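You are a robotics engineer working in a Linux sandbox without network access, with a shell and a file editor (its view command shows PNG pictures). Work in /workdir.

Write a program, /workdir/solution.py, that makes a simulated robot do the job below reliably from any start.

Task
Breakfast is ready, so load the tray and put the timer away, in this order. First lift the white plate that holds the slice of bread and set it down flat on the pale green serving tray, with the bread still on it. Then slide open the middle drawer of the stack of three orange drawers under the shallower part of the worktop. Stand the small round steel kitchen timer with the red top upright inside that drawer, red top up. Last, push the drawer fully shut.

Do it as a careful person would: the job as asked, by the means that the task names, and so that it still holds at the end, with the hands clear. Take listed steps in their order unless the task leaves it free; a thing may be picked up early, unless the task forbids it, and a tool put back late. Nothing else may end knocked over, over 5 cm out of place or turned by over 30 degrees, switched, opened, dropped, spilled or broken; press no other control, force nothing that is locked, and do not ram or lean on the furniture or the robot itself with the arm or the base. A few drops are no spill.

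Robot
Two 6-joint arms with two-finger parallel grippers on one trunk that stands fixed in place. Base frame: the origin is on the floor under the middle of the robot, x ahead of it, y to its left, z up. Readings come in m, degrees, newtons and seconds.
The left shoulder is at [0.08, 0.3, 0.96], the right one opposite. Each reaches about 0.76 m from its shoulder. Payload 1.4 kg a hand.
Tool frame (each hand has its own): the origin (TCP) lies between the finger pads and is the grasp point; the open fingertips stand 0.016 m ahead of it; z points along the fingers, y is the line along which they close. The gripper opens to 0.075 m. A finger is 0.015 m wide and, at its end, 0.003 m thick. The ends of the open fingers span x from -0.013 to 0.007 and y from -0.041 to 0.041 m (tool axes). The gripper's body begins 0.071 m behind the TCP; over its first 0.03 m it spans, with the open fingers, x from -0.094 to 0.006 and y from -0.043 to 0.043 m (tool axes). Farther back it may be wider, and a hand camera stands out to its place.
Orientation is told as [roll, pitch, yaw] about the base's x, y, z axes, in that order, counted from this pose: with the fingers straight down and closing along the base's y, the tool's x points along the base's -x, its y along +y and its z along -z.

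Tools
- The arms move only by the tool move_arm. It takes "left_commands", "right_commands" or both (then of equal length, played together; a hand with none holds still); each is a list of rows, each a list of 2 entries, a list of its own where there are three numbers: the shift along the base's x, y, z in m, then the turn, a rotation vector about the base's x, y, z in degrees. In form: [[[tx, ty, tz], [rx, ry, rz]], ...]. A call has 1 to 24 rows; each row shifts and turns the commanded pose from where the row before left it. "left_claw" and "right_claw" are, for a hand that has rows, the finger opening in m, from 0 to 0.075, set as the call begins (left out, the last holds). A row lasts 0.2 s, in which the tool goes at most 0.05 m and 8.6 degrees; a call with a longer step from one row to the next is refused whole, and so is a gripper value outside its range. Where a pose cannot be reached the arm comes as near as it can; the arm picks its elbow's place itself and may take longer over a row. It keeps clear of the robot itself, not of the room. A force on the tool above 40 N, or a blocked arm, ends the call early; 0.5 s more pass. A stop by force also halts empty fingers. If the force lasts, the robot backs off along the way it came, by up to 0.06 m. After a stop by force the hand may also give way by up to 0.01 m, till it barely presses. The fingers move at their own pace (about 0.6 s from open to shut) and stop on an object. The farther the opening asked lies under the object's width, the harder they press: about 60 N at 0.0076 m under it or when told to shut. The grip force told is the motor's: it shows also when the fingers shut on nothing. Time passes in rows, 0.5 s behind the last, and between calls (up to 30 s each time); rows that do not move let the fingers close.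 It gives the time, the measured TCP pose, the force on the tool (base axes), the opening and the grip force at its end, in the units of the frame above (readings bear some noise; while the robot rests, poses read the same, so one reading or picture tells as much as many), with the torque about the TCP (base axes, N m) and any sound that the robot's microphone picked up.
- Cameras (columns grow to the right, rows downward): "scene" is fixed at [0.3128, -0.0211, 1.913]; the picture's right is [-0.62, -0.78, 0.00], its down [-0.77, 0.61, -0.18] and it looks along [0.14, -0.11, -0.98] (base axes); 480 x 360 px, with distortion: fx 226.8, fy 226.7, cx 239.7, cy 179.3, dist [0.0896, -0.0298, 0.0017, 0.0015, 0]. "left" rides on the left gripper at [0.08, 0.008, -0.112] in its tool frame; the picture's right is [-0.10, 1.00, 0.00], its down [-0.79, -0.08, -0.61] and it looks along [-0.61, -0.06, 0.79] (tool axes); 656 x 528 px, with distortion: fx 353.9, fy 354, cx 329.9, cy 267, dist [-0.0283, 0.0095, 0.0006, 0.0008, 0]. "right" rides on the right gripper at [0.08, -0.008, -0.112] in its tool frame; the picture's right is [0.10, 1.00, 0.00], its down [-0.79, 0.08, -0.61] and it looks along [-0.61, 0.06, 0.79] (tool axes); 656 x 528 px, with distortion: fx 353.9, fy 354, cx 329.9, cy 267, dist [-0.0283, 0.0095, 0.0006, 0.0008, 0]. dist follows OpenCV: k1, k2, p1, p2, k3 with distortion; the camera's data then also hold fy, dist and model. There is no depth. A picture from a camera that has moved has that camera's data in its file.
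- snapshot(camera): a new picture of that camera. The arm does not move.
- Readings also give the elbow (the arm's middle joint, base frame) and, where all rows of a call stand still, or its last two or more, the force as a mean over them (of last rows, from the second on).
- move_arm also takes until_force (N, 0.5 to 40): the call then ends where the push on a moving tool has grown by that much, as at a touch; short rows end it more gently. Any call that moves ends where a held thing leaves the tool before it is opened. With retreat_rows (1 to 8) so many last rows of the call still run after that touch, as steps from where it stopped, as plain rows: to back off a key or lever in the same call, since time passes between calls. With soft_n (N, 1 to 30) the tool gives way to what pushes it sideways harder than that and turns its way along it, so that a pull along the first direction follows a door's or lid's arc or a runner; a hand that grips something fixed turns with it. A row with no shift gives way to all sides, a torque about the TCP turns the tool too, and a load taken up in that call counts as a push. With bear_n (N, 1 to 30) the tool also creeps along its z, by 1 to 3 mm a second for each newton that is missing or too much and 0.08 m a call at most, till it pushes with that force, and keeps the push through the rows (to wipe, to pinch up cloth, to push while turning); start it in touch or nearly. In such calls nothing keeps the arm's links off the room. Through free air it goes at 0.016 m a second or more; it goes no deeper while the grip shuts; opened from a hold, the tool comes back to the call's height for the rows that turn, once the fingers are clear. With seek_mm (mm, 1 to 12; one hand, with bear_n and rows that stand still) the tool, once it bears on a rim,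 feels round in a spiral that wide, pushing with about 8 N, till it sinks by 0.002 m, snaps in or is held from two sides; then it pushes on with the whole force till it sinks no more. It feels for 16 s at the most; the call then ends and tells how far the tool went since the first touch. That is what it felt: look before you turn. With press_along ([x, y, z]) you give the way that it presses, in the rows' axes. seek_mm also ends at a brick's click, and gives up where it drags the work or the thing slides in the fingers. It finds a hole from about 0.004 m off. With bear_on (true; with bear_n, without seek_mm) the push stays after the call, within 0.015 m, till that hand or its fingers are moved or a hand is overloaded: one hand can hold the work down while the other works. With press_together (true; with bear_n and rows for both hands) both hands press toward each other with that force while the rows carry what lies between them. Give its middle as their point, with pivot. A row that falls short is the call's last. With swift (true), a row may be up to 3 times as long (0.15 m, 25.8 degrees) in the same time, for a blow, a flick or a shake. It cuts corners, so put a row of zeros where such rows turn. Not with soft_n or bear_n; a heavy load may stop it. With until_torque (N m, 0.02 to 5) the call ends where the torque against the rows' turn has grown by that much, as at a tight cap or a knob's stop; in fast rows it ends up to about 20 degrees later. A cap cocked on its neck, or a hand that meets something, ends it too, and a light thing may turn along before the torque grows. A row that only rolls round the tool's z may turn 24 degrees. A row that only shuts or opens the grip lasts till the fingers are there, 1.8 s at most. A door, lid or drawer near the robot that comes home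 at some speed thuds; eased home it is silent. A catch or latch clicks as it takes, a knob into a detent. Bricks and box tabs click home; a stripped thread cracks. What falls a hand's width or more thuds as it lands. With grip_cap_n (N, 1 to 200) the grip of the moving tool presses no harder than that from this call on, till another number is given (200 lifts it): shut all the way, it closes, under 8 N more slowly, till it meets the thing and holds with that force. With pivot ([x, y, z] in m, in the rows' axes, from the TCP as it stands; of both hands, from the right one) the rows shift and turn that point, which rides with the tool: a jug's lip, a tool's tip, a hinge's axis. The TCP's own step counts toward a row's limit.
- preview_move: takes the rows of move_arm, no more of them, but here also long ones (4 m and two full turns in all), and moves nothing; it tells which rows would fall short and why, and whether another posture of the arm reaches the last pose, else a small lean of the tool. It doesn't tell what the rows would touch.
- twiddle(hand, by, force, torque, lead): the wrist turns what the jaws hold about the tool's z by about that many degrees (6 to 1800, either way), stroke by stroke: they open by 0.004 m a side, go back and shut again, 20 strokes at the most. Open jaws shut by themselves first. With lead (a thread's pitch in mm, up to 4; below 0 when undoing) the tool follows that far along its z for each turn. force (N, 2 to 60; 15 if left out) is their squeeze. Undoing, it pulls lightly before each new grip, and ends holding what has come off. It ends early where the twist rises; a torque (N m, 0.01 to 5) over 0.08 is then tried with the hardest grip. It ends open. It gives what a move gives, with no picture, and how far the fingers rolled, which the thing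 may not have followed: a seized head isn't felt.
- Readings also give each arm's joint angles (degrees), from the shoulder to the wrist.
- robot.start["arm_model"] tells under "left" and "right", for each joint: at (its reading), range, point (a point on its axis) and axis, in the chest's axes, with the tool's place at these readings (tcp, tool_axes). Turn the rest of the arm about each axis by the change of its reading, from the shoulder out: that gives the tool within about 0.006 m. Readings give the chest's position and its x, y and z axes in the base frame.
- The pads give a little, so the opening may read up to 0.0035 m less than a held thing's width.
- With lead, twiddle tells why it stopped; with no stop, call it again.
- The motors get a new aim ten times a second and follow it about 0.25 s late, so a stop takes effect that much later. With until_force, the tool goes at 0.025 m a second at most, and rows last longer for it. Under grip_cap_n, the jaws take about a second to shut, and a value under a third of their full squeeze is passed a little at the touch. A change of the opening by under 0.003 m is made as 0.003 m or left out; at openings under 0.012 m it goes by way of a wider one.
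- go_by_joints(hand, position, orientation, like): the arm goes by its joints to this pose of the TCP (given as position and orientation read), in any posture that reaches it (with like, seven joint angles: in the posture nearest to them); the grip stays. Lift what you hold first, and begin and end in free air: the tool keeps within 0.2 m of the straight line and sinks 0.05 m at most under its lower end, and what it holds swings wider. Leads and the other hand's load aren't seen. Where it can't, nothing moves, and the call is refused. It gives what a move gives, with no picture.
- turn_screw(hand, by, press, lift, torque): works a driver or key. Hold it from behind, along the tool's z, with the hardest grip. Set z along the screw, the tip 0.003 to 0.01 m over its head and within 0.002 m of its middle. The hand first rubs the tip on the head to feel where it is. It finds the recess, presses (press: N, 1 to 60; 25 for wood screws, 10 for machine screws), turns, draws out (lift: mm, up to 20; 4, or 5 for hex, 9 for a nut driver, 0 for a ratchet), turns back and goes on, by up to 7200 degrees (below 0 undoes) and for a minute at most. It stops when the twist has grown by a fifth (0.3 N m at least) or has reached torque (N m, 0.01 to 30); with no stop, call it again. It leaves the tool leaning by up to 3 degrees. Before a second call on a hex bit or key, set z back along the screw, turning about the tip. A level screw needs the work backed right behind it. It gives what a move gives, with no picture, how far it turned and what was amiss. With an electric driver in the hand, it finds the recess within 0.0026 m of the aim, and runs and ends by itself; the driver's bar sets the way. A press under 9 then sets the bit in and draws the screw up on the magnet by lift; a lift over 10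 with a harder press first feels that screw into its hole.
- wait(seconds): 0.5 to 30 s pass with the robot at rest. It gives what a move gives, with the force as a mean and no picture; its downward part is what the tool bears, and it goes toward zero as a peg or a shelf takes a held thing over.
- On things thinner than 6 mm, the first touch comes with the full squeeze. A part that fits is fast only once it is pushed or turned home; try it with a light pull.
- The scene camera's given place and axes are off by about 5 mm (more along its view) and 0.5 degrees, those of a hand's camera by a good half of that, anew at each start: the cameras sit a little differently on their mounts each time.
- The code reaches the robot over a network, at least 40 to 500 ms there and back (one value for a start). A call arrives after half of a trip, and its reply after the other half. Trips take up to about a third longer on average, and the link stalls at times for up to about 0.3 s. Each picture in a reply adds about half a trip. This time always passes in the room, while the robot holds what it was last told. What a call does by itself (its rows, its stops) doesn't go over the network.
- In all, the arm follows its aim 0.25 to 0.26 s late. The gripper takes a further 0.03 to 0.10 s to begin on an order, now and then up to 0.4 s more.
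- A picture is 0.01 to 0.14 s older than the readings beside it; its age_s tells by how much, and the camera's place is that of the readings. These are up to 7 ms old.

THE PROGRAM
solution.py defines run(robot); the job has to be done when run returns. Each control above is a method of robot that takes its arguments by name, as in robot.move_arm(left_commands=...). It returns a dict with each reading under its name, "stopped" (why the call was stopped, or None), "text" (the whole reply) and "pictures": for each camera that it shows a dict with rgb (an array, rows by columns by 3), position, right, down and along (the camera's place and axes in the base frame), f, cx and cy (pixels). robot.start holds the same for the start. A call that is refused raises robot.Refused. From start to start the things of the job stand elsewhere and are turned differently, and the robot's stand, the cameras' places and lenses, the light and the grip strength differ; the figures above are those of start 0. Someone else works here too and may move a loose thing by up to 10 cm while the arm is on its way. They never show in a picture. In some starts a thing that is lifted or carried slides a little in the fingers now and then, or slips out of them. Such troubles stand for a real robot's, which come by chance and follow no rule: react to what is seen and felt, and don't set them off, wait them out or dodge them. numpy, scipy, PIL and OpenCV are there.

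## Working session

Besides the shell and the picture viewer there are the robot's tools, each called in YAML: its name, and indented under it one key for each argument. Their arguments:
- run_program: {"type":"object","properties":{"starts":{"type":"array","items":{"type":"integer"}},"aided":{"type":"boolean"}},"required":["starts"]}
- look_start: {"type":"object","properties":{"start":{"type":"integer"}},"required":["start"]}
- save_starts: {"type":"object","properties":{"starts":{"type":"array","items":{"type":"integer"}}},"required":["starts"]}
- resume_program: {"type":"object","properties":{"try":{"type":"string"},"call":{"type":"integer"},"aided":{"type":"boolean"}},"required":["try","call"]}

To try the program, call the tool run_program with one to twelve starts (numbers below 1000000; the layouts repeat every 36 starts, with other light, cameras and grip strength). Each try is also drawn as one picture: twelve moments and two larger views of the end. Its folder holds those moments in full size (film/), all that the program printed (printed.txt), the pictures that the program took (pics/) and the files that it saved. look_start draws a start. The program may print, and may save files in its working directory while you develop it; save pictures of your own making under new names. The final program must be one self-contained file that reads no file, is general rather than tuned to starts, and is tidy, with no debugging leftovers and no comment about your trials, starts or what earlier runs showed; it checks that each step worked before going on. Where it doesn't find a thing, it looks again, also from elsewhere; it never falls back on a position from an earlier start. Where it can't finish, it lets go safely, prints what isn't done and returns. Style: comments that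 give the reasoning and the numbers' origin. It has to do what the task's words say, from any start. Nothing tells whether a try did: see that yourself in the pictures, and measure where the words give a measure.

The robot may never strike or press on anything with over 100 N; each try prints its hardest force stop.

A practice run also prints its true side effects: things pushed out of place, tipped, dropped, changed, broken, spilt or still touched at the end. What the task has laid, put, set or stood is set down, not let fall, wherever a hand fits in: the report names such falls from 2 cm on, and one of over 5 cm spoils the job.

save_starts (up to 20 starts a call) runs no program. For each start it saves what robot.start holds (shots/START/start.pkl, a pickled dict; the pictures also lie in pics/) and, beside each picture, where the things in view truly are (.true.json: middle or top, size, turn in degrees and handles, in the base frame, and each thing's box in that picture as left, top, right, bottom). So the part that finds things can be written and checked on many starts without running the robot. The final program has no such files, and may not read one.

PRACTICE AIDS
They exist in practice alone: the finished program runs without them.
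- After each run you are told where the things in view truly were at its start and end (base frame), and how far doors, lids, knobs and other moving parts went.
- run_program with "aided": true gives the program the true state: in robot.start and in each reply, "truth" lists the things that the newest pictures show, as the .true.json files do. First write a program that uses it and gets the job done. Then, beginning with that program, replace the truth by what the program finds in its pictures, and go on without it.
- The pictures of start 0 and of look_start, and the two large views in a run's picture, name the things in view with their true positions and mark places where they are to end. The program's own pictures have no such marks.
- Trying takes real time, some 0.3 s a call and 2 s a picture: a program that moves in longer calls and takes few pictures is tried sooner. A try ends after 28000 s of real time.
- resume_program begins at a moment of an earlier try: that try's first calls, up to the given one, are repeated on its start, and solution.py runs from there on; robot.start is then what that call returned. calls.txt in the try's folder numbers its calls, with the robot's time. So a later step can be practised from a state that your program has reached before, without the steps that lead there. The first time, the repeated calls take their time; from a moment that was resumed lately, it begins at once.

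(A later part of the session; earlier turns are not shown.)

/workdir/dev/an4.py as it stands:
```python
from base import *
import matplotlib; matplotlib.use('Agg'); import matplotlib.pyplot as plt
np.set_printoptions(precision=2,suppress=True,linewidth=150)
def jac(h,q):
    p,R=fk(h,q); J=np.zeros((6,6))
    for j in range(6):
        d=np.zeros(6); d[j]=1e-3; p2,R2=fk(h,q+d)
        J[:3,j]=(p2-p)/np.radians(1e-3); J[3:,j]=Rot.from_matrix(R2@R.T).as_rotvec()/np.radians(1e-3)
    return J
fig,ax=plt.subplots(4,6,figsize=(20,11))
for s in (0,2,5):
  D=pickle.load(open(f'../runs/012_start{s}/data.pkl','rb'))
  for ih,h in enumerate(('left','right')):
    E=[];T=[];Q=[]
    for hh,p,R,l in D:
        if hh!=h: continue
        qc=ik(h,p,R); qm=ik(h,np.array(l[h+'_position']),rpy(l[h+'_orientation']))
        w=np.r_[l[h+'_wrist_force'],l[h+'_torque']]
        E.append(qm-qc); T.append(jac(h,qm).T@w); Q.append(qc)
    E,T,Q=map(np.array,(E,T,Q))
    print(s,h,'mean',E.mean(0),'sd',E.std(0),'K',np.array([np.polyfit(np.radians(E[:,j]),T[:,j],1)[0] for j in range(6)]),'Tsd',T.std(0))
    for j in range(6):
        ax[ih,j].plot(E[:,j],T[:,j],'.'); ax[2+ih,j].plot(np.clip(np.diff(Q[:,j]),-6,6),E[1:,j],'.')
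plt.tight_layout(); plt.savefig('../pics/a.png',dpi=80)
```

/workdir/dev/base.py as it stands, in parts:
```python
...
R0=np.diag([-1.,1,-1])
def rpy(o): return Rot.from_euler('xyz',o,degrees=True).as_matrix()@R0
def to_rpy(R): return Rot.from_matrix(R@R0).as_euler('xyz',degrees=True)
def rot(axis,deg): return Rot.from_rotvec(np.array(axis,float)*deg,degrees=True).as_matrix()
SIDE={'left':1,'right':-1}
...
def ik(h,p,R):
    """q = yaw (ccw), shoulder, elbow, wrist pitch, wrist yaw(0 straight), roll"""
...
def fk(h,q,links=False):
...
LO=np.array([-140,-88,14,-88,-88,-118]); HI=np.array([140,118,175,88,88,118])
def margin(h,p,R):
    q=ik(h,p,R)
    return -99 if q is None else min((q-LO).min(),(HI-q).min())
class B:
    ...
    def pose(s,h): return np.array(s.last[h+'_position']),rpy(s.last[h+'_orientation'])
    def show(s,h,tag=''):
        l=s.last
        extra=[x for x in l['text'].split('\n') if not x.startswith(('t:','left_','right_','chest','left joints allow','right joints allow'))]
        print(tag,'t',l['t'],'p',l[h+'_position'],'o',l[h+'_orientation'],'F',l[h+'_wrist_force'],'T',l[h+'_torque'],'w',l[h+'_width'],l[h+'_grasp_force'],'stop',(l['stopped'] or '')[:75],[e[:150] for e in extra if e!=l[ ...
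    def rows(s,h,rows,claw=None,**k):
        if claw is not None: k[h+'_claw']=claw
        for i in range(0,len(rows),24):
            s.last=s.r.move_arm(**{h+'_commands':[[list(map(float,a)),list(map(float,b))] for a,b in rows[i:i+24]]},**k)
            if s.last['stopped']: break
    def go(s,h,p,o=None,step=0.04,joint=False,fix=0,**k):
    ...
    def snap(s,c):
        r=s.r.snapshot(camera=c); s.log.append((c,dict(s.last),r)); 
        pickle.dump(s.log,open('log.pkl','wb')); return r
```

View /workdir/pics/a.png

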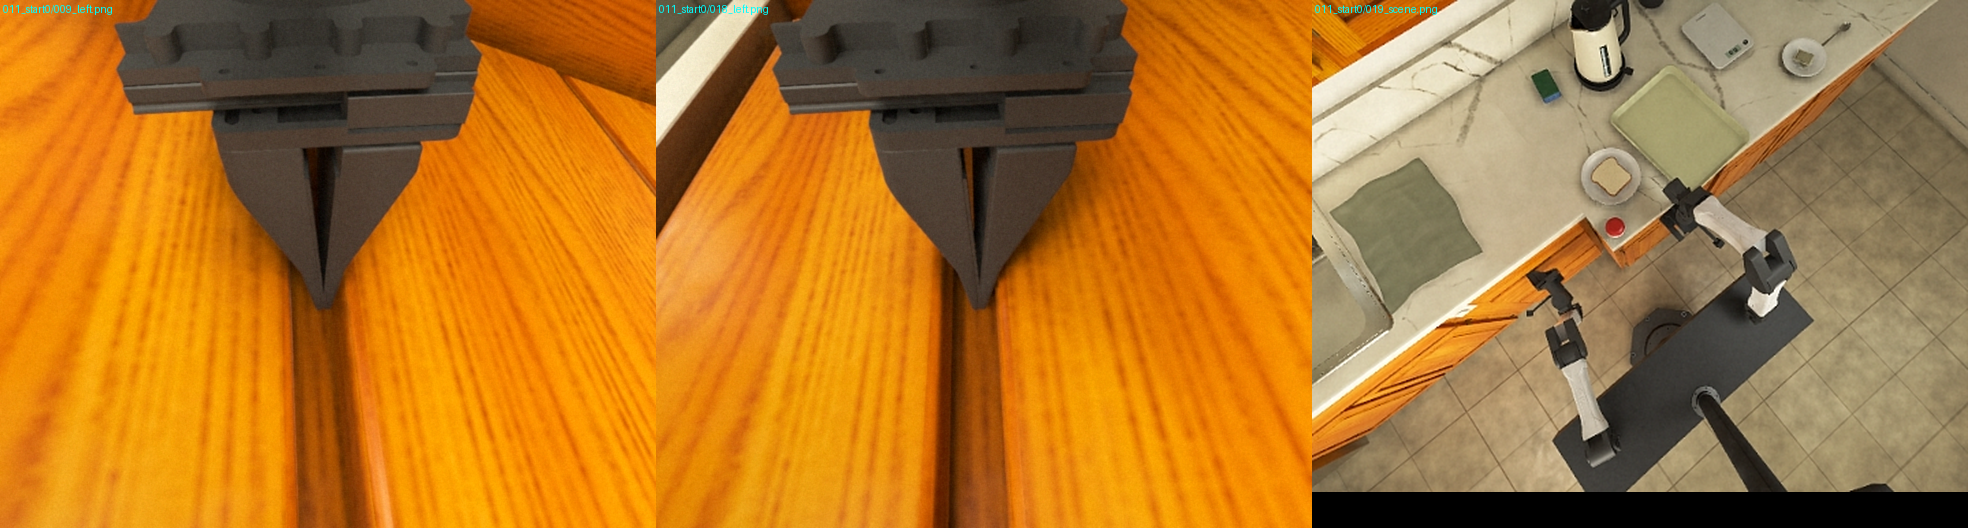

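```bash
cd /workdir/dev; cat > plot.py <<'E'
import numpy as np,cv2
def panel(series,w=300,h=240,title=''):
    im=np.full((h,w,3),255,np.uint8)
    xs=np.concatenate([s[0] for s in series]); ys=np.concatenate([s[1] for s in series])
    x0,x1,y0,y1=xs.min(),xs.max()+1e-9,ys.min(),ys.max()+1e-9
    f=lambda x,y:(int(10+(x-x0)/(x1-x0)*(w-20)),int(h-10-(y-y0)/(y1-y0)*(h-35)))
    cv2.line(im,f(0,y0),f(0,y1),(200,200,200)); cv2.line(im,f(x0,0),f(x1,0),(200,200,200))
    for s,c in zip(series,[(255,0,0),(0,150,0),(0,0,255),(0,0,0),(200,0,200),(0,160,200)]*9):
        for x,y in zip(*s): cv2.circle(im,f(x,y),2,c,-1)
    cv2.putText(im,f'{title} x {x0:.3g}..{x1:.3g} y {y0:.3g}..{y1:.3g}',(3,13),0,0.38,(0,0,0))
    cv2.rectangle(im,(0,0),(w-1,h-1),(0,0,0))
    return im
E
python3 - <<'E'
s=open('an4.py').read()
s=s.replace("import matplotlib; matplotlib.use('Agg'); import matplotlib.pyplot as plt","from plot import panel")
s=s.replace("fig,ax=plt.subplots(4,6,figsize=(20,11))","ax=[[[] for j in range(6)] for i in range(4)]")
s=s.replace("ax[ih,j].plot(E[:,j],T[:,j],'.'); ax[2+ih,j].plot(np.clip(np.diff(Q[:,j]),-6,6),E[1:,j],'.')","ax[ih][j].append((E[:,j],T[:,j])); ax[2+ih][j].append((np.clip(np.diff(Q[:,j]),-6,6),E[1:,j]))")
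s=s.replace("plt.tight_layout(); plt.savefig('../pics/a.png',dpi=80)","cv2.imwrite('../pics/a.png',np.vstack([np.hstack([panel(a) for a in r]) for r in ax]))")
open('an4.py','w').write(s)
E
python3 an4.py
```

```text
0 left mean [ 0.08 -0.07  0.38 -0.27 -0.11  0.01] sd [0.22 0.6  0.39 0.53 0.34 0.26] K [ 58.34  68.87  57.13 -23.75 -11.27   4.32] Tsd [0.36 0.94 0.74 0.43 0.17 0.09]
0 right mean [-0.03 -0.1   0.25 -0.03  0.03 -0.03] sd [0.23 0.38 0.54 0.48 0.42 0.31] K [ 74.07 -43.19 129.95 -44.53 -12.1    6.66] Tsd [0.51 0.62 1.38 0.8  0.2  0.14]
2 left mean [ 0.07 -0.01  0.37 -0.26 -0.06  0.05] sd [0.26 0.63 0.43 0.53 0.32 0.28] K [ 40.15  60.98  52.21 -25.87 -12.27   7.24] Tsd [0.33 0.96 0.75 0.45 0.17 0.1 ]
2 right mean [-0.07 -0.01  0.05  0.15  0.06 -0.03] sd [0.28 0.42 0.61 0.56 0.41 0.25] K [ 63.02 -43.48  89.31 -30.14 -15.65   4.35] Tsd [0.53 0.59 1.36 0.81 0.21 0.14]
5 left mean [ 0.09 -0.12  0.37 -0.07 -0.06  0.04] sd [0.3  0.54 0.4  0.47 0.32 0.32] K [ 46.84  70.7   51.64 -18.42 -17.28   6.65] Tsd [0.42 0.89 0.69 0.4  0.19 0.09]
5 right mean [-0.02 -0.1   0.23  0.03  0.03  0.04] sd [0.27 0.41 0.57 0.42 0.38 0.35] K [ 56.92 -29.02 103.06 -54.9  -17.11   6.48] Tsd [0.51 0.62 1.33 0.77 0.21 0.13]
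```

View /workdir/pics/a.png

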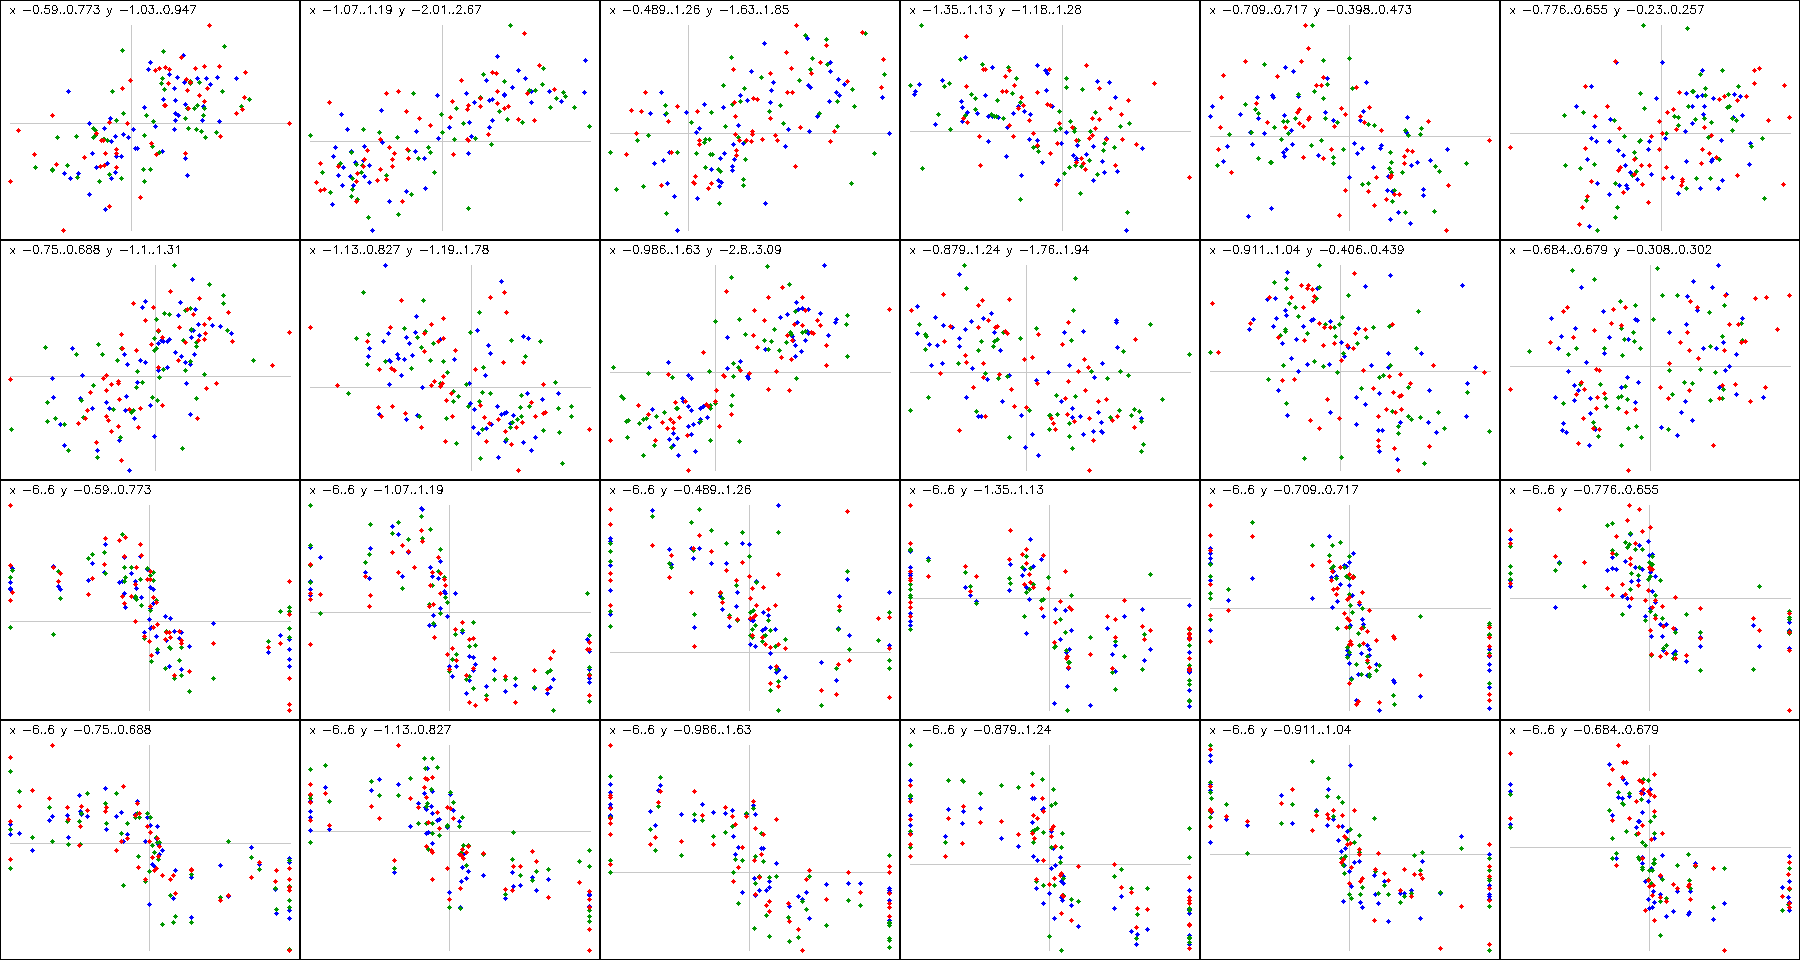

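```bash
cd /workdir/dev; cat > e4.py <<'E'
def run(robot):
    b=B(robot); rng=np.random.default_rng(1)
    X,Y,Z=np.eye(3)
    def O(tilt,spin,side=0): return rot(X,side)@rot(Y,-tilt)@rot(Z,spin)@R0
    data=[]
    h='left'
    b.go(h,[0.40,0.3,1.0],O(20,0),claw=0.0)
    for c,Rc in [([0.72,0.12,0.96],O(60,-90)),([0.72,0.12,0.96],rot(Z,-45)@O(45,-60))]:
        b.go(h,np.array(c)+[-0.03,0,0.06],Rc,joint=True)
        b.last=robot.go_by_joints(hand=h,position=list(c),orientation=list(to_rpy(Rc))); b.show(h)
        p,R=np.array(c),Rc
        for d in [[0,0,-0.01]]*10+[[0,0.008,0]]*2+[[0,-0.008,0]]*4+[[0,0.008,0]]*2+[[0,0,0.01]]*10:
            b.rows(h,[[np.array(d)/2,np.zeros(3)]]*2); p=p+d; b.show(h,str(p.round(3)))
            if b.last['stopped']: break
            data.append((h,p,R,{k:v for k,v in b.last.items() if k not in('truth','pictures')}))
    pickle.dump(data,open('data.pkl','wb'))
E
cat base.py e4.py > ../solution.py
```

```text
(no output)
```

run_program:
  starts: [0]
  aided: true

```text
start 0: the program crashed; ended at 36 s after 32 calls; force stops 0; side effects: none; picture: runs/013_start0/film.png
truly, at the start (base frame, m): side plate middle [0.7, -0.21, 0.924], turned -90.0 degrees; serving tray top [0.69, -0.5, 0.917], turned 6.0 degrees; linen drawer middle [0.863, 0.192, 0.535], slid to 0.0 (shut 0.0, open 0.4); kitchen timer middle [0.545, -0.11, 0.931], turned -90.0 degrees; dial middle [0.545, -0.11, 0.962], turned to 0.0 degrees (shut 0.0, open 355.0); slice of bread middle [0.699, -0.21, 0.927]; utensil drawer middle [0.707, -0.333, 0.767], slid to 0.0 (shut 0.0, open 0.4); disposal switch middle [0.68, 0.483, 0.77], turned to -7.0 degrees (shut -7.0, open 7.0); serving tray middle [0.69, -0.5, 0.923], turned 5.0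 degrees
truly, at the end (base frame, m): side plate middle [0.7, -0.21, 0.924], turned -90.0 degrees; serving tray top [0.69, -0.5, 0.917], turned 6.0 degrees; linen drawer middle [0.863, 0.192, 0.535], slid to 0.0 (shut 0.0, open 0.4); kitchen timer middle [0.545, -0.11, 0.931], turned -90.0 degrees; cutlery drawer middle [0.866, 0.192, 0.767], slid to 0.0 (shut 0.0, open 0.4); dial middle [0.545, -0.11, 0.962], turned to 0.0 degrees (shut 0.0, open 355.0); slice of bread middle [0.699, -0.21, 0.927]; utensil drawer middle [0.707, -0.333, 0.767], slid to 0.0 (shut 0.0, open 0.4); serving tray middle [0.69, -0.5, 0.923], turned 5.0 degrees; drying mat middle [0.962, 0.407, 0.916], its own corners [[0.758, 0.578, 0.918], [0.752, 0.267, 0.919], [1.148, 0.25, 0.918], [1.154, 0.561, 0.917]], 100% lying open; disposal switch middle [0.68, 0.483, 0.77], turned to -7.0 degrees (shut -7.0, open 7.0)
truly, parts that move: linen drawer slides from 0 (shut) to 400 (open) mm: 0 at the start, 0 to 0 on the way, 0 at the end; dial turns from 0 (shut) to 355 (open) degrees: 0 at the start, 0 to 0 on the way, 0 at the end; utensil drawer slides from 0 (shut) to 400 (open) mm: 0 at the start, 0 to 0 on the way, 0 at the end; disposal switch turns from -7 (shut) to 7 (open) degrees: -7 at the start, -7 to -7 on the way, -7 at the end; cutlery drawer slides from 0 (shut) to 400 (open) mm: 0 at the start, 0 to 0 on the way, 0 at the end
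-0.1, -0.06] w 0.0 46.0 stop  []
[0.72  0.112 0.86 ] t 23.8 p [0.7331, 0.1122, 0.9121] o [67.9, -1.2, -88.0] F [4.1, -3.0, 4.9] T [0.07, -0.01, 0.05] w 0.0 45.6 stop  []
[0.72 0.12 0.86] t 24.9 p [0.7331, 0.1133, 0.9121] o [68.2, -1.5, -88.9] F [3.7, -3.4, 4.2] T [0.04, -0.07, 0.1] w 0.0 45.5 stop  []
[0.72 0.12 0.87] t 25.9 p [0.7331, 0.1136, 0.9129] o [67.5, -1.5, -89.4] F [5.3, -3.9, 2.6] T [0.0, -0.17, 0.05] w 0.0 45.2 stop  []
[0.72 0.12 0.88] t 27.0 p [0.7328, 0.1142, 0.9136] o [66.6, -1.6, -90.1] F [6.7, -3.3, 0.9] T [0.04, -0.13, 0.05] w 0.0 45.2 stop  []
[0.72 0.12 0.89] t 28.0 p [0.731, 0.1148, 0.9144] o [65.3, -1.4, -90.4] F [8.4, -3.4, -0.8] T [0.02, -0.13, 0.03] w 0.0 46.3 stop  []
[0.72 0.12 0.9 ] t 29.1 p [0.7277, 0.1162, 0.9145] o [63.7, -0.9, -90.4] F [-0.1, -0.1, -0.9] T [0.03, -0.16, 0.01] w 0.0 45.9 stop  []
[0.72 0.12 0.91] t 30.1 p [0.7254, 0.1169, 0.9154] o [62.4, -0.4, -90.3] F [-0.9, -0.4, -1.9] T [-0.01, -0.12, 0.04] w 0.0 46.0 stop  []
[0.72 0.12 0.92] t 31.2 p [0.7228, 0.1183, 0.916] o [60.9, 0.1, -90.3] F [-0.8, 0.4, -1.6] T [0.0, -0.13, -0.03] w 0.0 46.0 stop  []
[0.72 0.12 0.93] t 32.2 p [0.7193, 0.1199, 0.9169] o [59.4, 0.7, -90.3] F [0.4, 0.0, -2.7] T [0.03, -0.12, 0.0] w 0.0 46.2 stop  []
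[0.72 0.12 0.94] t 33.2 p [0.7185, 0.1203, 0.9247] o [58.9, 0.8, -90.2] F [2.5, -1.5, -2.8] T [0.01, -0.1, -0.01] w 0.0 46.7 stop  []
[0.72 0.12 0.95] t 34.3 p [0.7195, 0.12, 0.9366] o [59.1, 0.7, -90.2] F [-1.5, 0.5, -2.3] T [0.03, -0.07, 0.02] w 0.0 45.8 stop  []
[0.72 0.12 0.96] t 35.3 p [0.7194, 0.1197, 0.9459] o [59.0, 0.7, -90.2] F [-5.2, 2.8, -2.3] T [0.0, -0.1, 0.01] w 0.0 46.0 stop  []
UNREACHABLE [0.69 0.12 1.02] [[ 0.36237244  0.78656609  0.5       ]
 [ 0.86237244 -0.07945931 -0.5       ]
 [-0.35355339  0.61237244 -0.70710678]] None
Traceback (most recent call last):
  File "solution.py", line 84, in run
    b.last=robot.go_by_joints(hand=h,position=list(c),orientation=list(to_rpy(Rc))); b.show(h)
           ~~~~~~~~~~~~~~~~~~^^^^^^^^^^^^^^^^^^^^^^^^^^^^^^^^^^^^^^^^^^^^^^^^^^^^^^
Refused: it found no way there; nothing moved
```

```bash
cd /workdir/dev; cat > an5.py <<'E'
from base import *
import glob
np.set_printoptions(precision=2,suppress=True,linewidth=170)
exec(open('an4.py').read().split('np.set_print')[1].split('\n',1)[1].split('ax=')[0])
D=pickle.load(open(sorted(glob.glob('../runs/*/data.pkl'))[-1],'rb'))
for h,p,R,l in D:
    qc=ik(h,p,R); qm=ik(h,np.array(l[h+'_position']),rpy(l[h+'_orientation']))
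    print(((np.array(l[h+'_position'])-p)*1000).round(),'F',np.array(l[h+'_wrist_force']),'E',qm-qc,'JtF',jac(h,qm).T@np.r_[l[h+'_wrist_force'],l[h+'_torque']])
E
python3 an5.py | awk 'NR%2==0'
```

```text
[-1. -4.  1.] F [-1.2 -2.   3. ] E [-0.59 -0.4   0.29  0.24  0.22 -0.78] JtF [-0.56 -0.56  0.29 -0.09 -0.17 -0.03]
[-1. -0. -3.] F [ 0.3 -1.3 -2.1] E [-0.07  0.3  -0.29  0.59  0.1  -0.2 ] JtF [-0.43  0.8   0.38  0.38 -0.24 -0.14]
[-2.  0. -4.] F [ 0.   0.6 -3.5] E [ 0.17  0.45 -0.36  0.82 -0.02  0.28] JtF [ 0.17  1.14  0.4   0.58  0.09 -0.06]
[-5. -0. -4.] F [-2.4  0.6 -5.3] E [ 0.27  0.66  0.67 -0.85 -0.26  0.11] JtF [ 0.42  2.47  1.85  1.15  0.1  -0.11]
[-3. -1. -4.] F [-0.9  0.8 -4.3] E [-0.04  0.78  0.28 -0.68 -0.07 -0.06] JtF [ 0.34  1.75  1.1   0.75  0.04 -0.08]
[-3.  1. -2.] F [-0.2  2.8 -0.4] E [ 0.38  0.2   0.32 -0.26 -0.22  0.32] JtF [ 0.95  0.05 -0.12 -0.02  0.47  0.09]
[-0.  1.  2.] F [0.6 2.5 2.7] E [ 0.24 -1.02  0.03  1.13 -0.21 -0.24] JtF [ 0.63 -0.94 -0.82 -0.55  0.37  0.17]
[-2. -2. -0.] F [-0.7 -1.7 -1.4] E [-0.36 -0.19  0.43 -0.13  0.25 -0.38] JtF [-0.4   0.53  0.59  0.32 -0.25 -0.15]
[-4. -0. -2.] F [ 0.3 -1.  -3.7] E [-0.07  0.08  0.62 -0.34  0.13  0.01] JtF [-0.29  0.92  0.71  0.32 -0.29 -0.11]
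[-1. -1.  1.] F [-1.9 -3.2  3. ] E [-0.33 -0.5   0.4  -0.02  0.5   0.1 ] JtF [-1.03 -0.64  0.04  0.1  -0.4  -0.11]
[0. 0. 3.] F [ 0.1 -0.9  2.6] E [-0.12 -0.53  0.04  0.17  0.28 -0.05] JtF [-0.29 -0.89 -0.73 -0.32 -0.09 -0.01]
[-4.  2. -1.] F [-5.   1.6  2. ] E [ 0.43 -0.5   0.86 -0.11 -0.37  0.24] JtF [ 0.55  0.06  1.51  0.74  0.25 -0.05]
[ 1.  1. -3.] F [ 2.7  1.7 -2.7] E [ 0.31  0.74 -0.38 -0.21 -0.33 -0.28] JtF [ 0.53  0.48 -0.36 -0.17  0.04  0.06]
[-2. -1. -1.] F [ 1.5 -0.9 -1.8] E [-0.23 -0.1   0.07  0.53  0.23 -0.39] JtF [-0.32  0.37 -0.18 -0.09 -0.25 -0.04]
[-4. -0.  0.] F [-2.9 -0.3  2. ] E [-0.14 -0.61  0.65  0.42  0.08  0.22] JtF [-0.16 -0.21  0.71  0.28  0.06  0.01]
[-6.  0. -5.] F [ 2.5 -1.7 -3.2] E [ 0.05  0.21  0.88 -0.43 -0.05 -0.11] JtF [-0.72  0.83 -0.13 -0.05 -0.34 -0.08]
[-3.  2. -5.] F [ 4.5  0.6 -3.3] E [ 0.51  0.61  0.13  0.13 -0.67  0.47] JtF [ 0.09  0.52 -0.93 -0.37 -0.06  0.12]
[-1.  1.  4.] F [-2.2  0.6  3.9] E [ 0.33 -0.98  0.55  0.09 -0.53  0.5 ] JtF [ 0.27 -1.1  -0.11  0.05  0.32  0.15]
[ 2. -2.  4.] F [-2.9 -0.5  2.6] E [-0.38 -0.64 -0.07  0.33  0.4  -0.36] JtF [ 0.08 -0.55  0.47  0.14  0.06 -0.11]
[-1.  1.  1.] F [0.  1.4 0.9] E [ 0.17 -0.27  0.3  -0.04 -0.14  0.39] JtF [ 0.54 -0.37 -0.28 -0.14  0.22  0.08]
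[-2. -0.  2.] F [-0.9 -1.4  1.1] E [-0.13 -0.39  0.7  -0.73  0.32 -0.21] JtF [-0.41 -0.27  0.1  -0.05 -0.06 -0.08]
[-7. -1. -2.] F [ 0.3 -1.  -3.5] E [ 0.27 -0.35  1.2  -0.36 -0.23 -0.1 ] JtF [-0.28  1.14  0.78  0.41 -0.09 -0.12]
[-2. -0.  2.] F [-0.9 -0.9  3. ] E [ 0.1  -0.69  0.46  0.13 -0.09 -0.22] JtF [-0.19 -0.73 -0.1  -0.11 -0.06  0.01]
[-4.  1. -3.] F [-1.2  0.9 -3.8] E [ 0.29  0.41  0.51 -0.47 -0.2   0.03] JtF [ 0.39  1.57  1.03  0.73  0.08 -0.08]
[-1. -1.  4.] F [-2.1 -0.9  5.1] E [-0.17 -0.7   0.91 -0.72  0.16  0.3 ] JtF [-0.1  -1.35  0.04 -0.41  0.03  0.08]
[-1. -1. -5.] F [-2.1 -1.  -2.9] E [-0.08 -0.12  0.81 -0.22 -0.09  0.23] JtF [-0.38  0.53  1.36  0.84 -0.12  0.18]
[ 1. -1. -0.] F [ 2.3 -1.5  3.1] E [-0.4   0.31 -0.34  0.31  0.62 -0.35] JtF [-0.55 -0.58 -1.29 -0.76 -0.31 -0.23]
[-1. -1.  2.] F [-1.6 -0.1  0.2] E [-0.27 -0.14 -0.44  0.47  0.41  0.62] JtF [-0.02 -0.42 -0.06  0.1  -0.1   0.11]
[1. 0. 0.] F [2.7 1.4 2.6] E [-0.02  0.42 -0.63  0.48 -0.08  0.48] JtF [ 0.38 -0.21 -1.19 -0.83  0.18 -0.1 ]
[-0.  1. -0.] F [-2.8 -1.4 -4. ] E [ 0.21 -0.2   0.36 -0.28 -0.01 -0.42] JtF [-0.5   0.72  1.78  0.93 -0.2   0.16]
[-3. -3.  1.] F [-3.1 -2.2 -1.5] E [-0.31 -0.94  0.67  0.09  0.4  -0.37] JtF [-0.78  0.04  1.05  0.68 -0.41  0.09]
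[ 1.  2. -1.] F [2.6 2.2 0.8] E [ 0.19  0.5  -0.28 -0.09 -0.23  0.36] JtF [ 0.73  0.04 -0.83 -0.61  0.34  0.05]
[2. 2. 0.] F [4.2 2.9 3.3] E [ 0.23  0.83 -0.99  0.51 -0.34  0.42] JtF [ 0.92 -0.61 -1.95 -1.22  0.31 -0.05]
[ 0.  1. -1.] F [3.4 2.  2.8] E [ 0.37  0.35 -0.45  0.65 -0.5  -0.28] JtF [ 0.75 -0.5  -1.62 -0.86  0.3  -0.18]
[ 2.  1. -0.] F [3.7 0.4 2.2] E [ 0.01  0.5  -0.5   0.19  0.1  -0.26] JtF [ 0.11 -0.37 -1.44 -0.83  0.16 -0.13]
[ 2. -1.  1.] F [3.4 1.4 2.4] E [-0.18  0.12  0.03 -0.51  0.17 -0.26] JtF [ 0.49 -0.51 -1.56 -1.04  0.17 -0.09]
[-1. -3. -0.] F [ 0.9 -0.2  1.2] E [-0.75 -0.65  0.69 -0.4   1.   -0.08] JtF [-0.04 -0.29 -0.51 -0.28 -0.   -0.13]
[-2. -1. -4.] F [-0.7 -1.3 -0.8] E [-0.26 -0.26  0.71  0.05  0.42  0.09] JtF [-0.48  0.09  0.38  0.28 -0.16  0.01]
[ 0.  1. -5.] F [-0.3  1.8 -1.1] E [ 0.28  0.22  0.62 -0.32 -0.26  0.38] JtF [0.68 0.36 0.43 0.16 0.26 0.12]
[ 1. -1. -0.] F [3.5 2.  3.1] E [-0.01  0.44 -0.39  0.22 -0.2  -0.33] JtF [ 0.81 -0.41 -1.61 -1.03  0.34 -0.15]
[-0. -0. -1.] F [2.  1.4 2.9] E [ 0.01  0.23 -0.39  0.69 -0.15  0.09] JtF [ 0.54 -0.63 -1.42 -0.8   0.2  -0.1 ]
[1. 1. 5.] F [1.6 2.2 1.5] E [ 0.12  0.06 -0.72  0.   -0.19  0.46] JtF [ 0.58 -0.25 -0.94 -0.64  0.29  0.07]
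[-0.  1. -4.] F [ 0.5  0.6 -3.2] E [ 0.6  -0.28  0.98 -0.62 -0.85  0.43] JtF [0.12 0.91 1.36 0.56 0.08 0.13]
[-0.  0. -3.] F [ 0.9  1.6 -0.2] E [ 0.4  -0.2   0.57 -0.33 -0.63  0.44] JtF [ 0.41  0.16  0.03 -0.09  0.2   0.07]
[-3. -1. -0.] F [-1.7  1.3  0.2] E [-0.17 -0.56  0.23  0.44  0.04  0.15] JtF [ 0.33 -0.27  0.07  0.25  0.11  0.07]
[ 1. -1. -0.] F [2.2 2.4 3.7] E [-0.12  0.28 -0.27  0.21  0.09 -0.12] JtF [ 0.86 -0.82 -1.81 -0.93  0.4  -0.14]
[-1. -0. -3.] F [1.3 0.  0.9] E [-0.25 -0.14  0.49 -0.11  0.41 -0.22] JtF [ 0.01 -0.08 -0.5  -0.3  -0.01 -0.08]
[-2.  0. -2.] F [ 0.6  2.4 -0.7] E [ 0.16 -0.65  1.04 -0.65 -0.23  0.18] JtF [ 0.79  0.27  0.19 -0.02  0.35  0.1 ]
[-3. -1. -2.] F [-3.  -0.6 -4.3] E [-0.25 -1.13  1.63 -0.87  0.64 -0.18] JtF [-0.17  0.87  1.82  1.12  0.02  0.17]
[-3. -0.  1.] F [1.  1.1 2.3] E [ 0.03 -0.35 -0.06  0.55 -0.05  0.33] JtF [ 0.45 -0.58 -0.96 -0.52  0.12 -0.1 ]
[ 1. -1. -7.] F [ 1.5 -1.4 -3.1] E [-0.36  0.23  0.9  -0.46  0.49 -0.26] JtF [-0.49  1.38  1.15  0.3  -0.05 -0.01]
```

```bash
cd /workdir/dev; cat > an5.py <<'E'
from base import *
import re
np.set_printoptions(precision=2,suppress=True,linewidth=170)
exec(open('an4.py').read().split('np.set_print')[1].split('\n',1)[1].split('ax=')[0])
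X,Y,Z=np.eye(3); R=rot(Y,-60)@rot(Z,-90)@R0; h='left'
for l in open('../runs/013_start0/printed.txt'):
    if not l.startswith('[0.72'): continue
    a=[np.array([float(x) for x in re.split('[ ,]+',m.strip())]) for m in re.findall(r'\[([^\]]+)\]',l)]
    p,pm,o,F,T=a[:5]
    qc=ik(h,p,R); qm=ik(h,pm,rpy(o))
    print(p,pm,'F',F,'E',qm-qc,'JtF',jac(h,qm).T@np.r_[F,T])
E
python3 an5.py | sed -n '3,20p'
```

```text
[0.72 0.12 0.93] [0.72 0.12 0.94] F [ 0.4 -0.6  2.4] E [-0.17 -0.88 -0.2   0.53 -0.02 -0.19] JtF [-0.3  -1.52 -1.05 -0.43  0.02  0.09]
[0.72 0.12 0.92] [0.72 0.12 0.93] F [ 0.3 -1.2  0.9] E [-0.14 -0.8  -0.45  0.59  0.01 -0.28] JtF [-0.7  -0.6  -0.49 -0.24 -0.13  0.01]
[0.72 0.12 0.91] [0.72 0.12 0.92] F [ 2.  -1.2  2.3] E [-0.17 -1.03  0.04  0.25  0.05 -0.26] JtF [-0.39 -1.56 -1.32 -0.64 -0.11  0.09]
[0.72 0.12 0.9 ] [0.72 0.12 0.92] F [ 3.2 -2.4  2.7] E [-0.18 -1.13 -0.49  0.33  0.07 -0.25] JtF [-0.97 -1.86 -1.72 -0.86 -0.3   0.17]
[0.72 0.12 0.89] [0.72 0.12 0.91] F [ 1.5 -1.2  3.8] E [-0.2  -1.56 -0.82 -0.18  0.3  -0.14] JtF [-0.53 -2.49 -1.83 -0.8  -0.09  0.16]
[0.72 0.12 0.88] [0.73 0.12 0.91] F [-4.2  0.8  4.8] E [-0.29 -1.99 -1.06 -0.74  0.63  0.04] JtF [-0.24 -2.91 -1.28 -0.35  0.42  0.07]
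[0.72 0.12 0.87] [0.73 0.12 0.91] F [-8.2  1.9  5.7] E [-0.32 -2.59 -0.78 -1.88  0.95  0.33] JtF [-0.2  -3.32 -0.98 -0.11  0.82  0.07]
[0.72 0.12 0.86] [0.73 0.11 0.91] F [-1.8 -0.1  6. ] E [-0.43 -2.88 -1.11 -2.79  1.55  0.53] JtF [-0.39 -3.88 -2.28 -0.92  0.32  0.24]
[0.72 0.13 0.86] [0.73 0.11 0.91] F [ 0.4 -3.5  5.6] E [-1.05 -2.1  -1.76 -3.92  1.85  0.87] JtF [-2.15 -3.81 -2.7  -1.22 -0.22  0.25]
[0.72 0.14 0.86] [0.73 0.12 0.91] F [ 7.  -6.1  2.7] E [-1.44 -1.91 -1.63 -5.08  1.16  1.07] JtF [-2.73 -2.2  -2.64 -1.32 -0.99  0.25]
[0.72 0.13 0.86] [0.73 0.12 0.91] F [-12.3   4.    6.1] E [-0.75 -2.44 -1.06 -4.38  0.7   1.27] JtF [ 0.39 -3.57 -0.6  -0.06  1.23  0.08]
[0.72 0.12 0.86] [0.73 0.11 0.91] F [-8.5  3.1  5. ] E [-0.21 -2.77 -0.73 -4.06  0.83  1.18] JtF [ 0.44 -3.01 -0.77 -0.18  0.92  0.12]
[0.72 0.11 0.86] [0.73 0.11 0.91] F [-12.3   5.1   5. ] E [ 0.06 -2.77 -0.83 -3.64  1.53  1.17] JtF [ 1.08 -2.82 -0.12  0.26  1.41  0.02]
[0.72 0.1  0.86] [0.73 0.11 0.91] F [-9.2  4.1  4.4] E [ 0.29 -2.83 -0.56 -3.81  2.44  1.3 ] JtF [ 0.94 -2.54 -0.39  0.09  1.14  0.08]
[0.72 0.11 0.86] [0.73 0.11 0.91] F [ 4.1 -3.   4.9] E [-0.16 -1.94 -1.64 -4.47  3.06  1.03] JtF [-1.2  -3.5  -2.87 -1.36 -0.34  0.31]
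[0.72 0.12 0.86] [0.73 0.11 0.91] F [ 3.7 -3.4  4.2] E [-0.6  -1.74 -1.81 -4.9   2.53  1.  ] JtF [-1.5  -3.09 -2.63 -1.28 -0.38  0.23]
[0.72 0.12 0.87] [0.73 0.11 0.91] F [ 5.3 -3.9  2.6] E [-0.43 -1.03 -1.66 -5.14  1.78  1.02] JtF [-1.59 -2.2  -2.32 -1.26 -0.61  0.17]
[0.72 0.12 0.88] [0.73 0.11 0.91] F [ 6.7 -3.3  0.9] E [-0.17 -0.58 -1.16 -5.31  0.71  1.01] JtF [-0.93 -1.05 -1.71 -1.01 -0.6   0.17]
```

```bash
cd /workdir/dev; cat >> base.py <<'E'
X,Y,Z=np.eye(3)
def O(tilt,spin,side=0): return rot(X,side)@rot(Y,-tilt)@rot(Z,spin)@R0
KJ=np.array([80,80,80,10,10,10.])
def jac(h,q,tip=0.016):
    p,R=fk(h,q); p=p+tip*R[:,2]; J=np.zeros((3,6))
    for j in range(6):
        d=np.zeros(6); d[j]=1e-3; p2,R2=fk(h,q+d); J[:,j]=(p2+tip*R2[:,2]-p)/np.radians(1e-3)
    return J
def loaded(h,p,R,F):
    q=ik(h,p,R); return q+np.degrees(jac(h,q).T@np.array(F,float)/KJ)
class T(B):
    """tracks the commanded pose"""
    def __init__(s,robot):
        super().__init__(robot); s.c={h:s.pose(h) for h in SIDE}
    def sync(s,h,p,R):
        s.last=s.r.go_by_joints(hand=h,position=list(map(float,p)),orientation=list(map(float,to_rpy(R)))); s.c[h]=(np.array(p,float),R); s.show(h,'SYNC')
    def to(s,h,p,R=None,F=None,step=0.04,n=1,joint=False,tag='',**k):
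        p0,Ra=s.c[h]; R=Ra if R is None else R; p=np.array(p,float); want=p
        assert margin(h,p,R)>0,(p,ik(h,p,R))
        if F is not None:
            q=loaded(h,p,R,F); p,R=fk(h,q)
            if min((q-LO).min(),(HI-q).min())<0: print('LIMIT',q)
        qa,qb=ik(h,p0,Ra),ik(h,p,R); rv=Rot.from_matrix(R@Ra.T).as_rotvec(degrees=True)
        while True:
            P=[fk(h,qa+(qb-qa)*t) if joint else (p0+(p-p0)*t,rot(rv,t)@Ra) for t in np.linspace(0,1,n+1)]
            rows=[[b[0]-a[0],Rot.from_matrix(b[1]@a[1].T).as_rotvec(degrees=True)] for a,b in zip(P,P[1:])]
            if max(np.linalg.norm(r[0]) for r in rows)<=step and max(np.linalg.norm(r[1]) for r in rows)<=8: break
            n+=1
        s.rows(h,rows,**k); s.c[h]=(p,R); st=s.last['stopped']
        if st and 'measured one' in st: s.c[h]=s.pose(h)
        elif st and "row's line" in st:
            d=p-p0; t=(s.pose(h)[0]-p0)@d/(d@d); s.c[h]=(p0+t*d,rot(rv,np.clip(t,0,1))@Ra)
        s.show(h,f'{tag or "TO"} {np.round(want,3)}')
E
cat > e3.py <<'E'
def run(robot):
    b=T(robot)
    L='left'
    def tip(): 
        p,Rr=b.pose(L); return (p+0.016*Rr[:,2]).round(4)
    def dr(): return [t['now'] for t in b.last['truth'] if t['name'] in('linen drawer','cutlery drawer')]
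    R=O(60,-90)
    b.go(L,[0.58,0.25,0.72],R,claw=0.0,joint=True)
    z=0.696
    b.sync(L,[0.60,0.25,z],R)
    b.to(L,[0.64,0.25,z],step=0.02)
    b.to(L,[0.70,0.25,z],step=0.005,until_force=12); print('   TIP',tip())
    p=b.pose(L)[0]-[0.003,0,0]; p[2]=0.692
    b.to(L,p,R,F=[0,0,-4],n=4,joint=True); print('   PRESS',tip(),dr())
    b.to(L,p,R,F=[0,0,-8],n=4,joint=True); print('   PRESS',tip(),dr())
    for i in range(8):
        p=p-[0.01,0,0]
        b.to(L,p,R,F=[-1,0,-8],n=3); print('   PULL',tip(),dr())
    b.snap(L); b.snap('scene')
E
cat base.py e3.py > ../solution.py
```

```text
(no output)
```

run_program:
  starts: [0]
  aided: true

```text
start 0: the program ran to its end; ended at 24 s after 16 calls; force stops 0; side effects: none; picture: runs/014_start0/film.png
truly, at the start (base frame, m): side plate middle [0.7, -0.21, 0.924], turned -90.0 degrees; serving tray top [0.69, -0.5, 0.917], turned 6.0 degrees; linen drawer middle [0.863, 0.192, 0.535], slid to 0.0 (shut 0.0, open 0.4); kitchen timer middle [0.545, -0.11, 0.931], turned -90.0 degrees; dial middle [0.545, -0.11, 0.962], turned to 0.0 degrees (shut 0.0, open 355.0); slice of bread middle [0.699, -0.21, 0.927]; utensil drawer middle [0.707, -0.333, 0.767], slid to 0.0 (shut 0.0, open 0.4); disposal switch middle [0.68, 0.483, 0.77], turned to -7.0 degrees (shut -7.0, open 7.0); serving tray middle [0.69, -0.5, 0.923], turned 5.0 degrees
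truly, at the end (base frame, m): side plate middle [0.7, -0.21, 0.924], turned -90.0 degrees; serving tray top [0.69, -0.5, 0.917], turned 6.0 degrees; linen drawer middle [0.856, 0.192, 0.535], slid to 0.0069 (shut 0.0, open 0.4); kitchen timer middle [0.545, -0.11, 0.931], turned -90.0 degrees; dial middle [0.545, -0.11, 0.962], turned to 0.0 degrees (shut 0.0, open 355.0); disposal switch middle [0.68, 0.483, 0.77], turned to -7.0 degrees (shut -7.0, open 7.0); slice of bread middle [0.699, -0.21, 0.927]; utensil drawer middle [0.707, -0.333, 0.767], slid to 0.0 (shut 0.0, open 0.4); serving tray middle [0.69, -0.5, 0.923], turned 5.0 degrees; cutlery drawer middle [0.866, 0.192, 0.767], slid to 0.0 (shut 0.0, open 0.4)
truly, parts that move: linen drawer slides from 0 (shut) to 400 (open) mm: 0 at the start, 0 to 6.9 on the way, 6.9 at the end; dial turns from 0 (shut) to 355 (open) degrees: 0 at the start, 0 to 0 on the way, 0 at the end; utensil drawer slides from 0 (shut) to 400 (open) mm: 0 at the start, 0 to 0 on the way, 0 at the end; disposal switch turns from -7 (shut) to 7 (open) degrees: -7 at the start, -7 to -7 on the way, -7 at the end; cutlery drawer slides from 0 (shut) to 400 (open) mm: 0 at the start, 0 to 0 on the way, 0 at the end
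0.15, 0.1] w 0.0 46.5 stop  []
TO [0.7   0.25  0.696] t 9.1 p [0.6791, 0.2477, 0.693] o [59.4, 0.1, -89.9] F [3.2, 0.1, -2.4] T [-0.04, 0.03, 0.01] w 0.0 45.7 stop stopped in row 12 (left hand): the force on the tool changed by as much as  []
   TIP [0.6929 0.2477 0.6849]
TO [0.676 0.248 0.692] t 10.5 p [0.676, 0.2469, 0.6907] o [59.5, -0.1, -90.1] F [3.6, -0.7, 2.5] T [0.01, 0.02, 0.06] w 0.0 45.8 stop  []
   PRESS [0.6898 0.2469 0.6826] [0.0002, -0.0]
TO [0.676 0.248 0.692] t 12.5 p [0.6774, 0.2461, 0.6939] o [60.4, -0.1, -90.2] F [0.1, 0.0, 0.5] T [-0.01, -0.13, 0.02] w 0.0 46.3 stop stopped in row 4 (left hand): the arm was blocked (hand on something outsid ['stops so far: 1']
   PRESS [0.6913 0.246  0.686 ] [0.0002, 0.0]
TO [0.666 0.248 0.692] t 14.2 p [0.6715, 0.2468, 0.6958] o [62.4, -0.3, -90.4] F [1.2, -0.5, -1.1] T [0.02, -0.13, 0.0] w 0.0 45.7 stop stopped in row 3 (left hand): the arm was blocked (hand on something outsid ['stops so far: 2']
   PULL [0.6857 0.2467 0.6884] [0.0025, 0.0]
TO [0.656 0.248 0.692] t 16.0 p [0.6643, 0.2475, 0.6955] o [62.0, -0.3, -90.5] F [1.9, -0.4, 0.1] T [0.01, -0.13, 0.02] w 0.0 46.0 stop stopped in row 3 (left hand): the arm was blocked (hand on something outsid ['stops so far: 3']
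   PULL [0.6784 0.2473 0.688 ] [0.0046, 0.0]
TO [0.646 0.248 0.692] t 17.2 p [0.5857, 0.2553, 0.6099] o [42.8, 1.0, -90.2] F [-0.4, 0.2, -0.1] T [0.05, -0.07, 0.05] w 0.0 46.2 stop  ['stops so far: 3']
   PULL [0.5966 0.2555 0.5982] [0.0069, 0.0]
TO [0.636 0.248 0.692] t 18.5 p [0.5704, 0.2575, 0.6024] o [41.2, 1.2, -90.1] F [4.2, 0.0, -6.3] T [0.04, 0.12, -0.02] w 0.0 46.5 stop  ['stops so far: 3']
   PULL [0.5809 0.2577 0.5904] [0.0069, 0.0]
TO [0.626 0.248 0.692] t 19.7 p [0.5604, 0.257, 0.6027] o [41.3, 1.0, -90.2] F [2.4, 0.2, -4.6] T [-0.01, 0.11, -0.04] w 0.0 46.1 stop  ['stops so far: 3']
   PULL [0.571  0.2572 0.5907] [0.0069, 0.0]
TO [0.616 0.248 0.692] t 21.0 p [0.5505, 0.2573, 0.6041] o [41.2, 0.9, -90.3] F [2.9, -0.3, -4.3] T [-0.02, 0.05, -0.02] w 0.0 46.0 stop  ['stops so far: 3']
   PULL [0.561  0.2574 0.5921] [0.0069, 0.0]
TO [0.606 0.248 0.692] t 22.2 p [0.5418, 0.2574, 0.6062] o [41.5, 0.9, -90.4] F [2.0, -0.1, -3.3] T [0.0, 0.09, -0.05] w 0.0 46.0 stop  ['stops so far: 3']
   PULL [0.5524 0.2575 0.5942] [0.0069, 0.0]
TO [0.596 0.248 0.692] t 23.5 p [0.5329, 0.2568, 0.608] o [41.5, 1.1, -90.5] F [2.4, -0.2, -6.6] T [-0.04, 0.05, -0.02] w 0.0 46.0 stop  ['stops so far: 3']
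   PULL [0.5435 0.2569 0.596 ] [0.0069, 0.0]
```

```bash
cd /workdir/dev; sed -i "s/(l\['stopped'\] or '')\[:75\]/(l['stopped'] or '').replace('the force on the tool changed by as much as was asked; the commanded pose now lies on the row\\\\'s line, as far along as the tool got','TOUCH')/" base.py; grep -n "TOUCH" base.py | cut -c1-80; cat > e3.py <<'E'
def run(robot):
    b=T(robot)
    L='left'
    def dr(): return [t['now'] for t in b.last['truth'] if t['name'] in('linen drawer','cutlery drawer')]
    R=O(62,-90); w=0.075
    def tip(): 
        p,Rr=b.pose(L); return (p+0.016*Rr[:,2]+w/2*Rr[:,1]).round(4)
    print(R)
    off=0.016*R[:,2]+w/2*R[:,1]
    b.go(L,[0.58,0.25,0.70],R,claw=w,joint=True)
    z=0.687
    b.sync(L,np.array([0.63,0.25,z])-off,R)
    b.to(L,np.array([0.66,0.25,z])-off,step=0.02); print('   TIP',tip())
    b.to(L,np.array([0.72,0.25,z])-off,step=0.005,until_force=12); print('   TIP',tip())
    b.snap(L)
    p=tip()-[0.002,0,0]; p[2]=0.683; p=p-off
    b.to(L,p,R,F=[0,0,-3],n=4,joint=True); print('   PRESS',tip(),dr())
    b.to(L,p,R,F=[0,0,-5],n=4,joint=True); print('   PRESS',tip(),dr())
    for i in range(8):
        p=p-[0.008,0,0]
        b.to(L,p,R,F=[0,0,-5],n=6); print('   PULL',tip(),dr(),(b.c[L][0]-b.pose(L)[0]).round(3))
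    b.snap(L); b.snap('scene')
E
cat base.py e3.py > ../solution.py
```

```text
48:        print(tag,'t',l['t'],'p',l[h+'_position'],'o',l[h+'_orientation'],'F'
```

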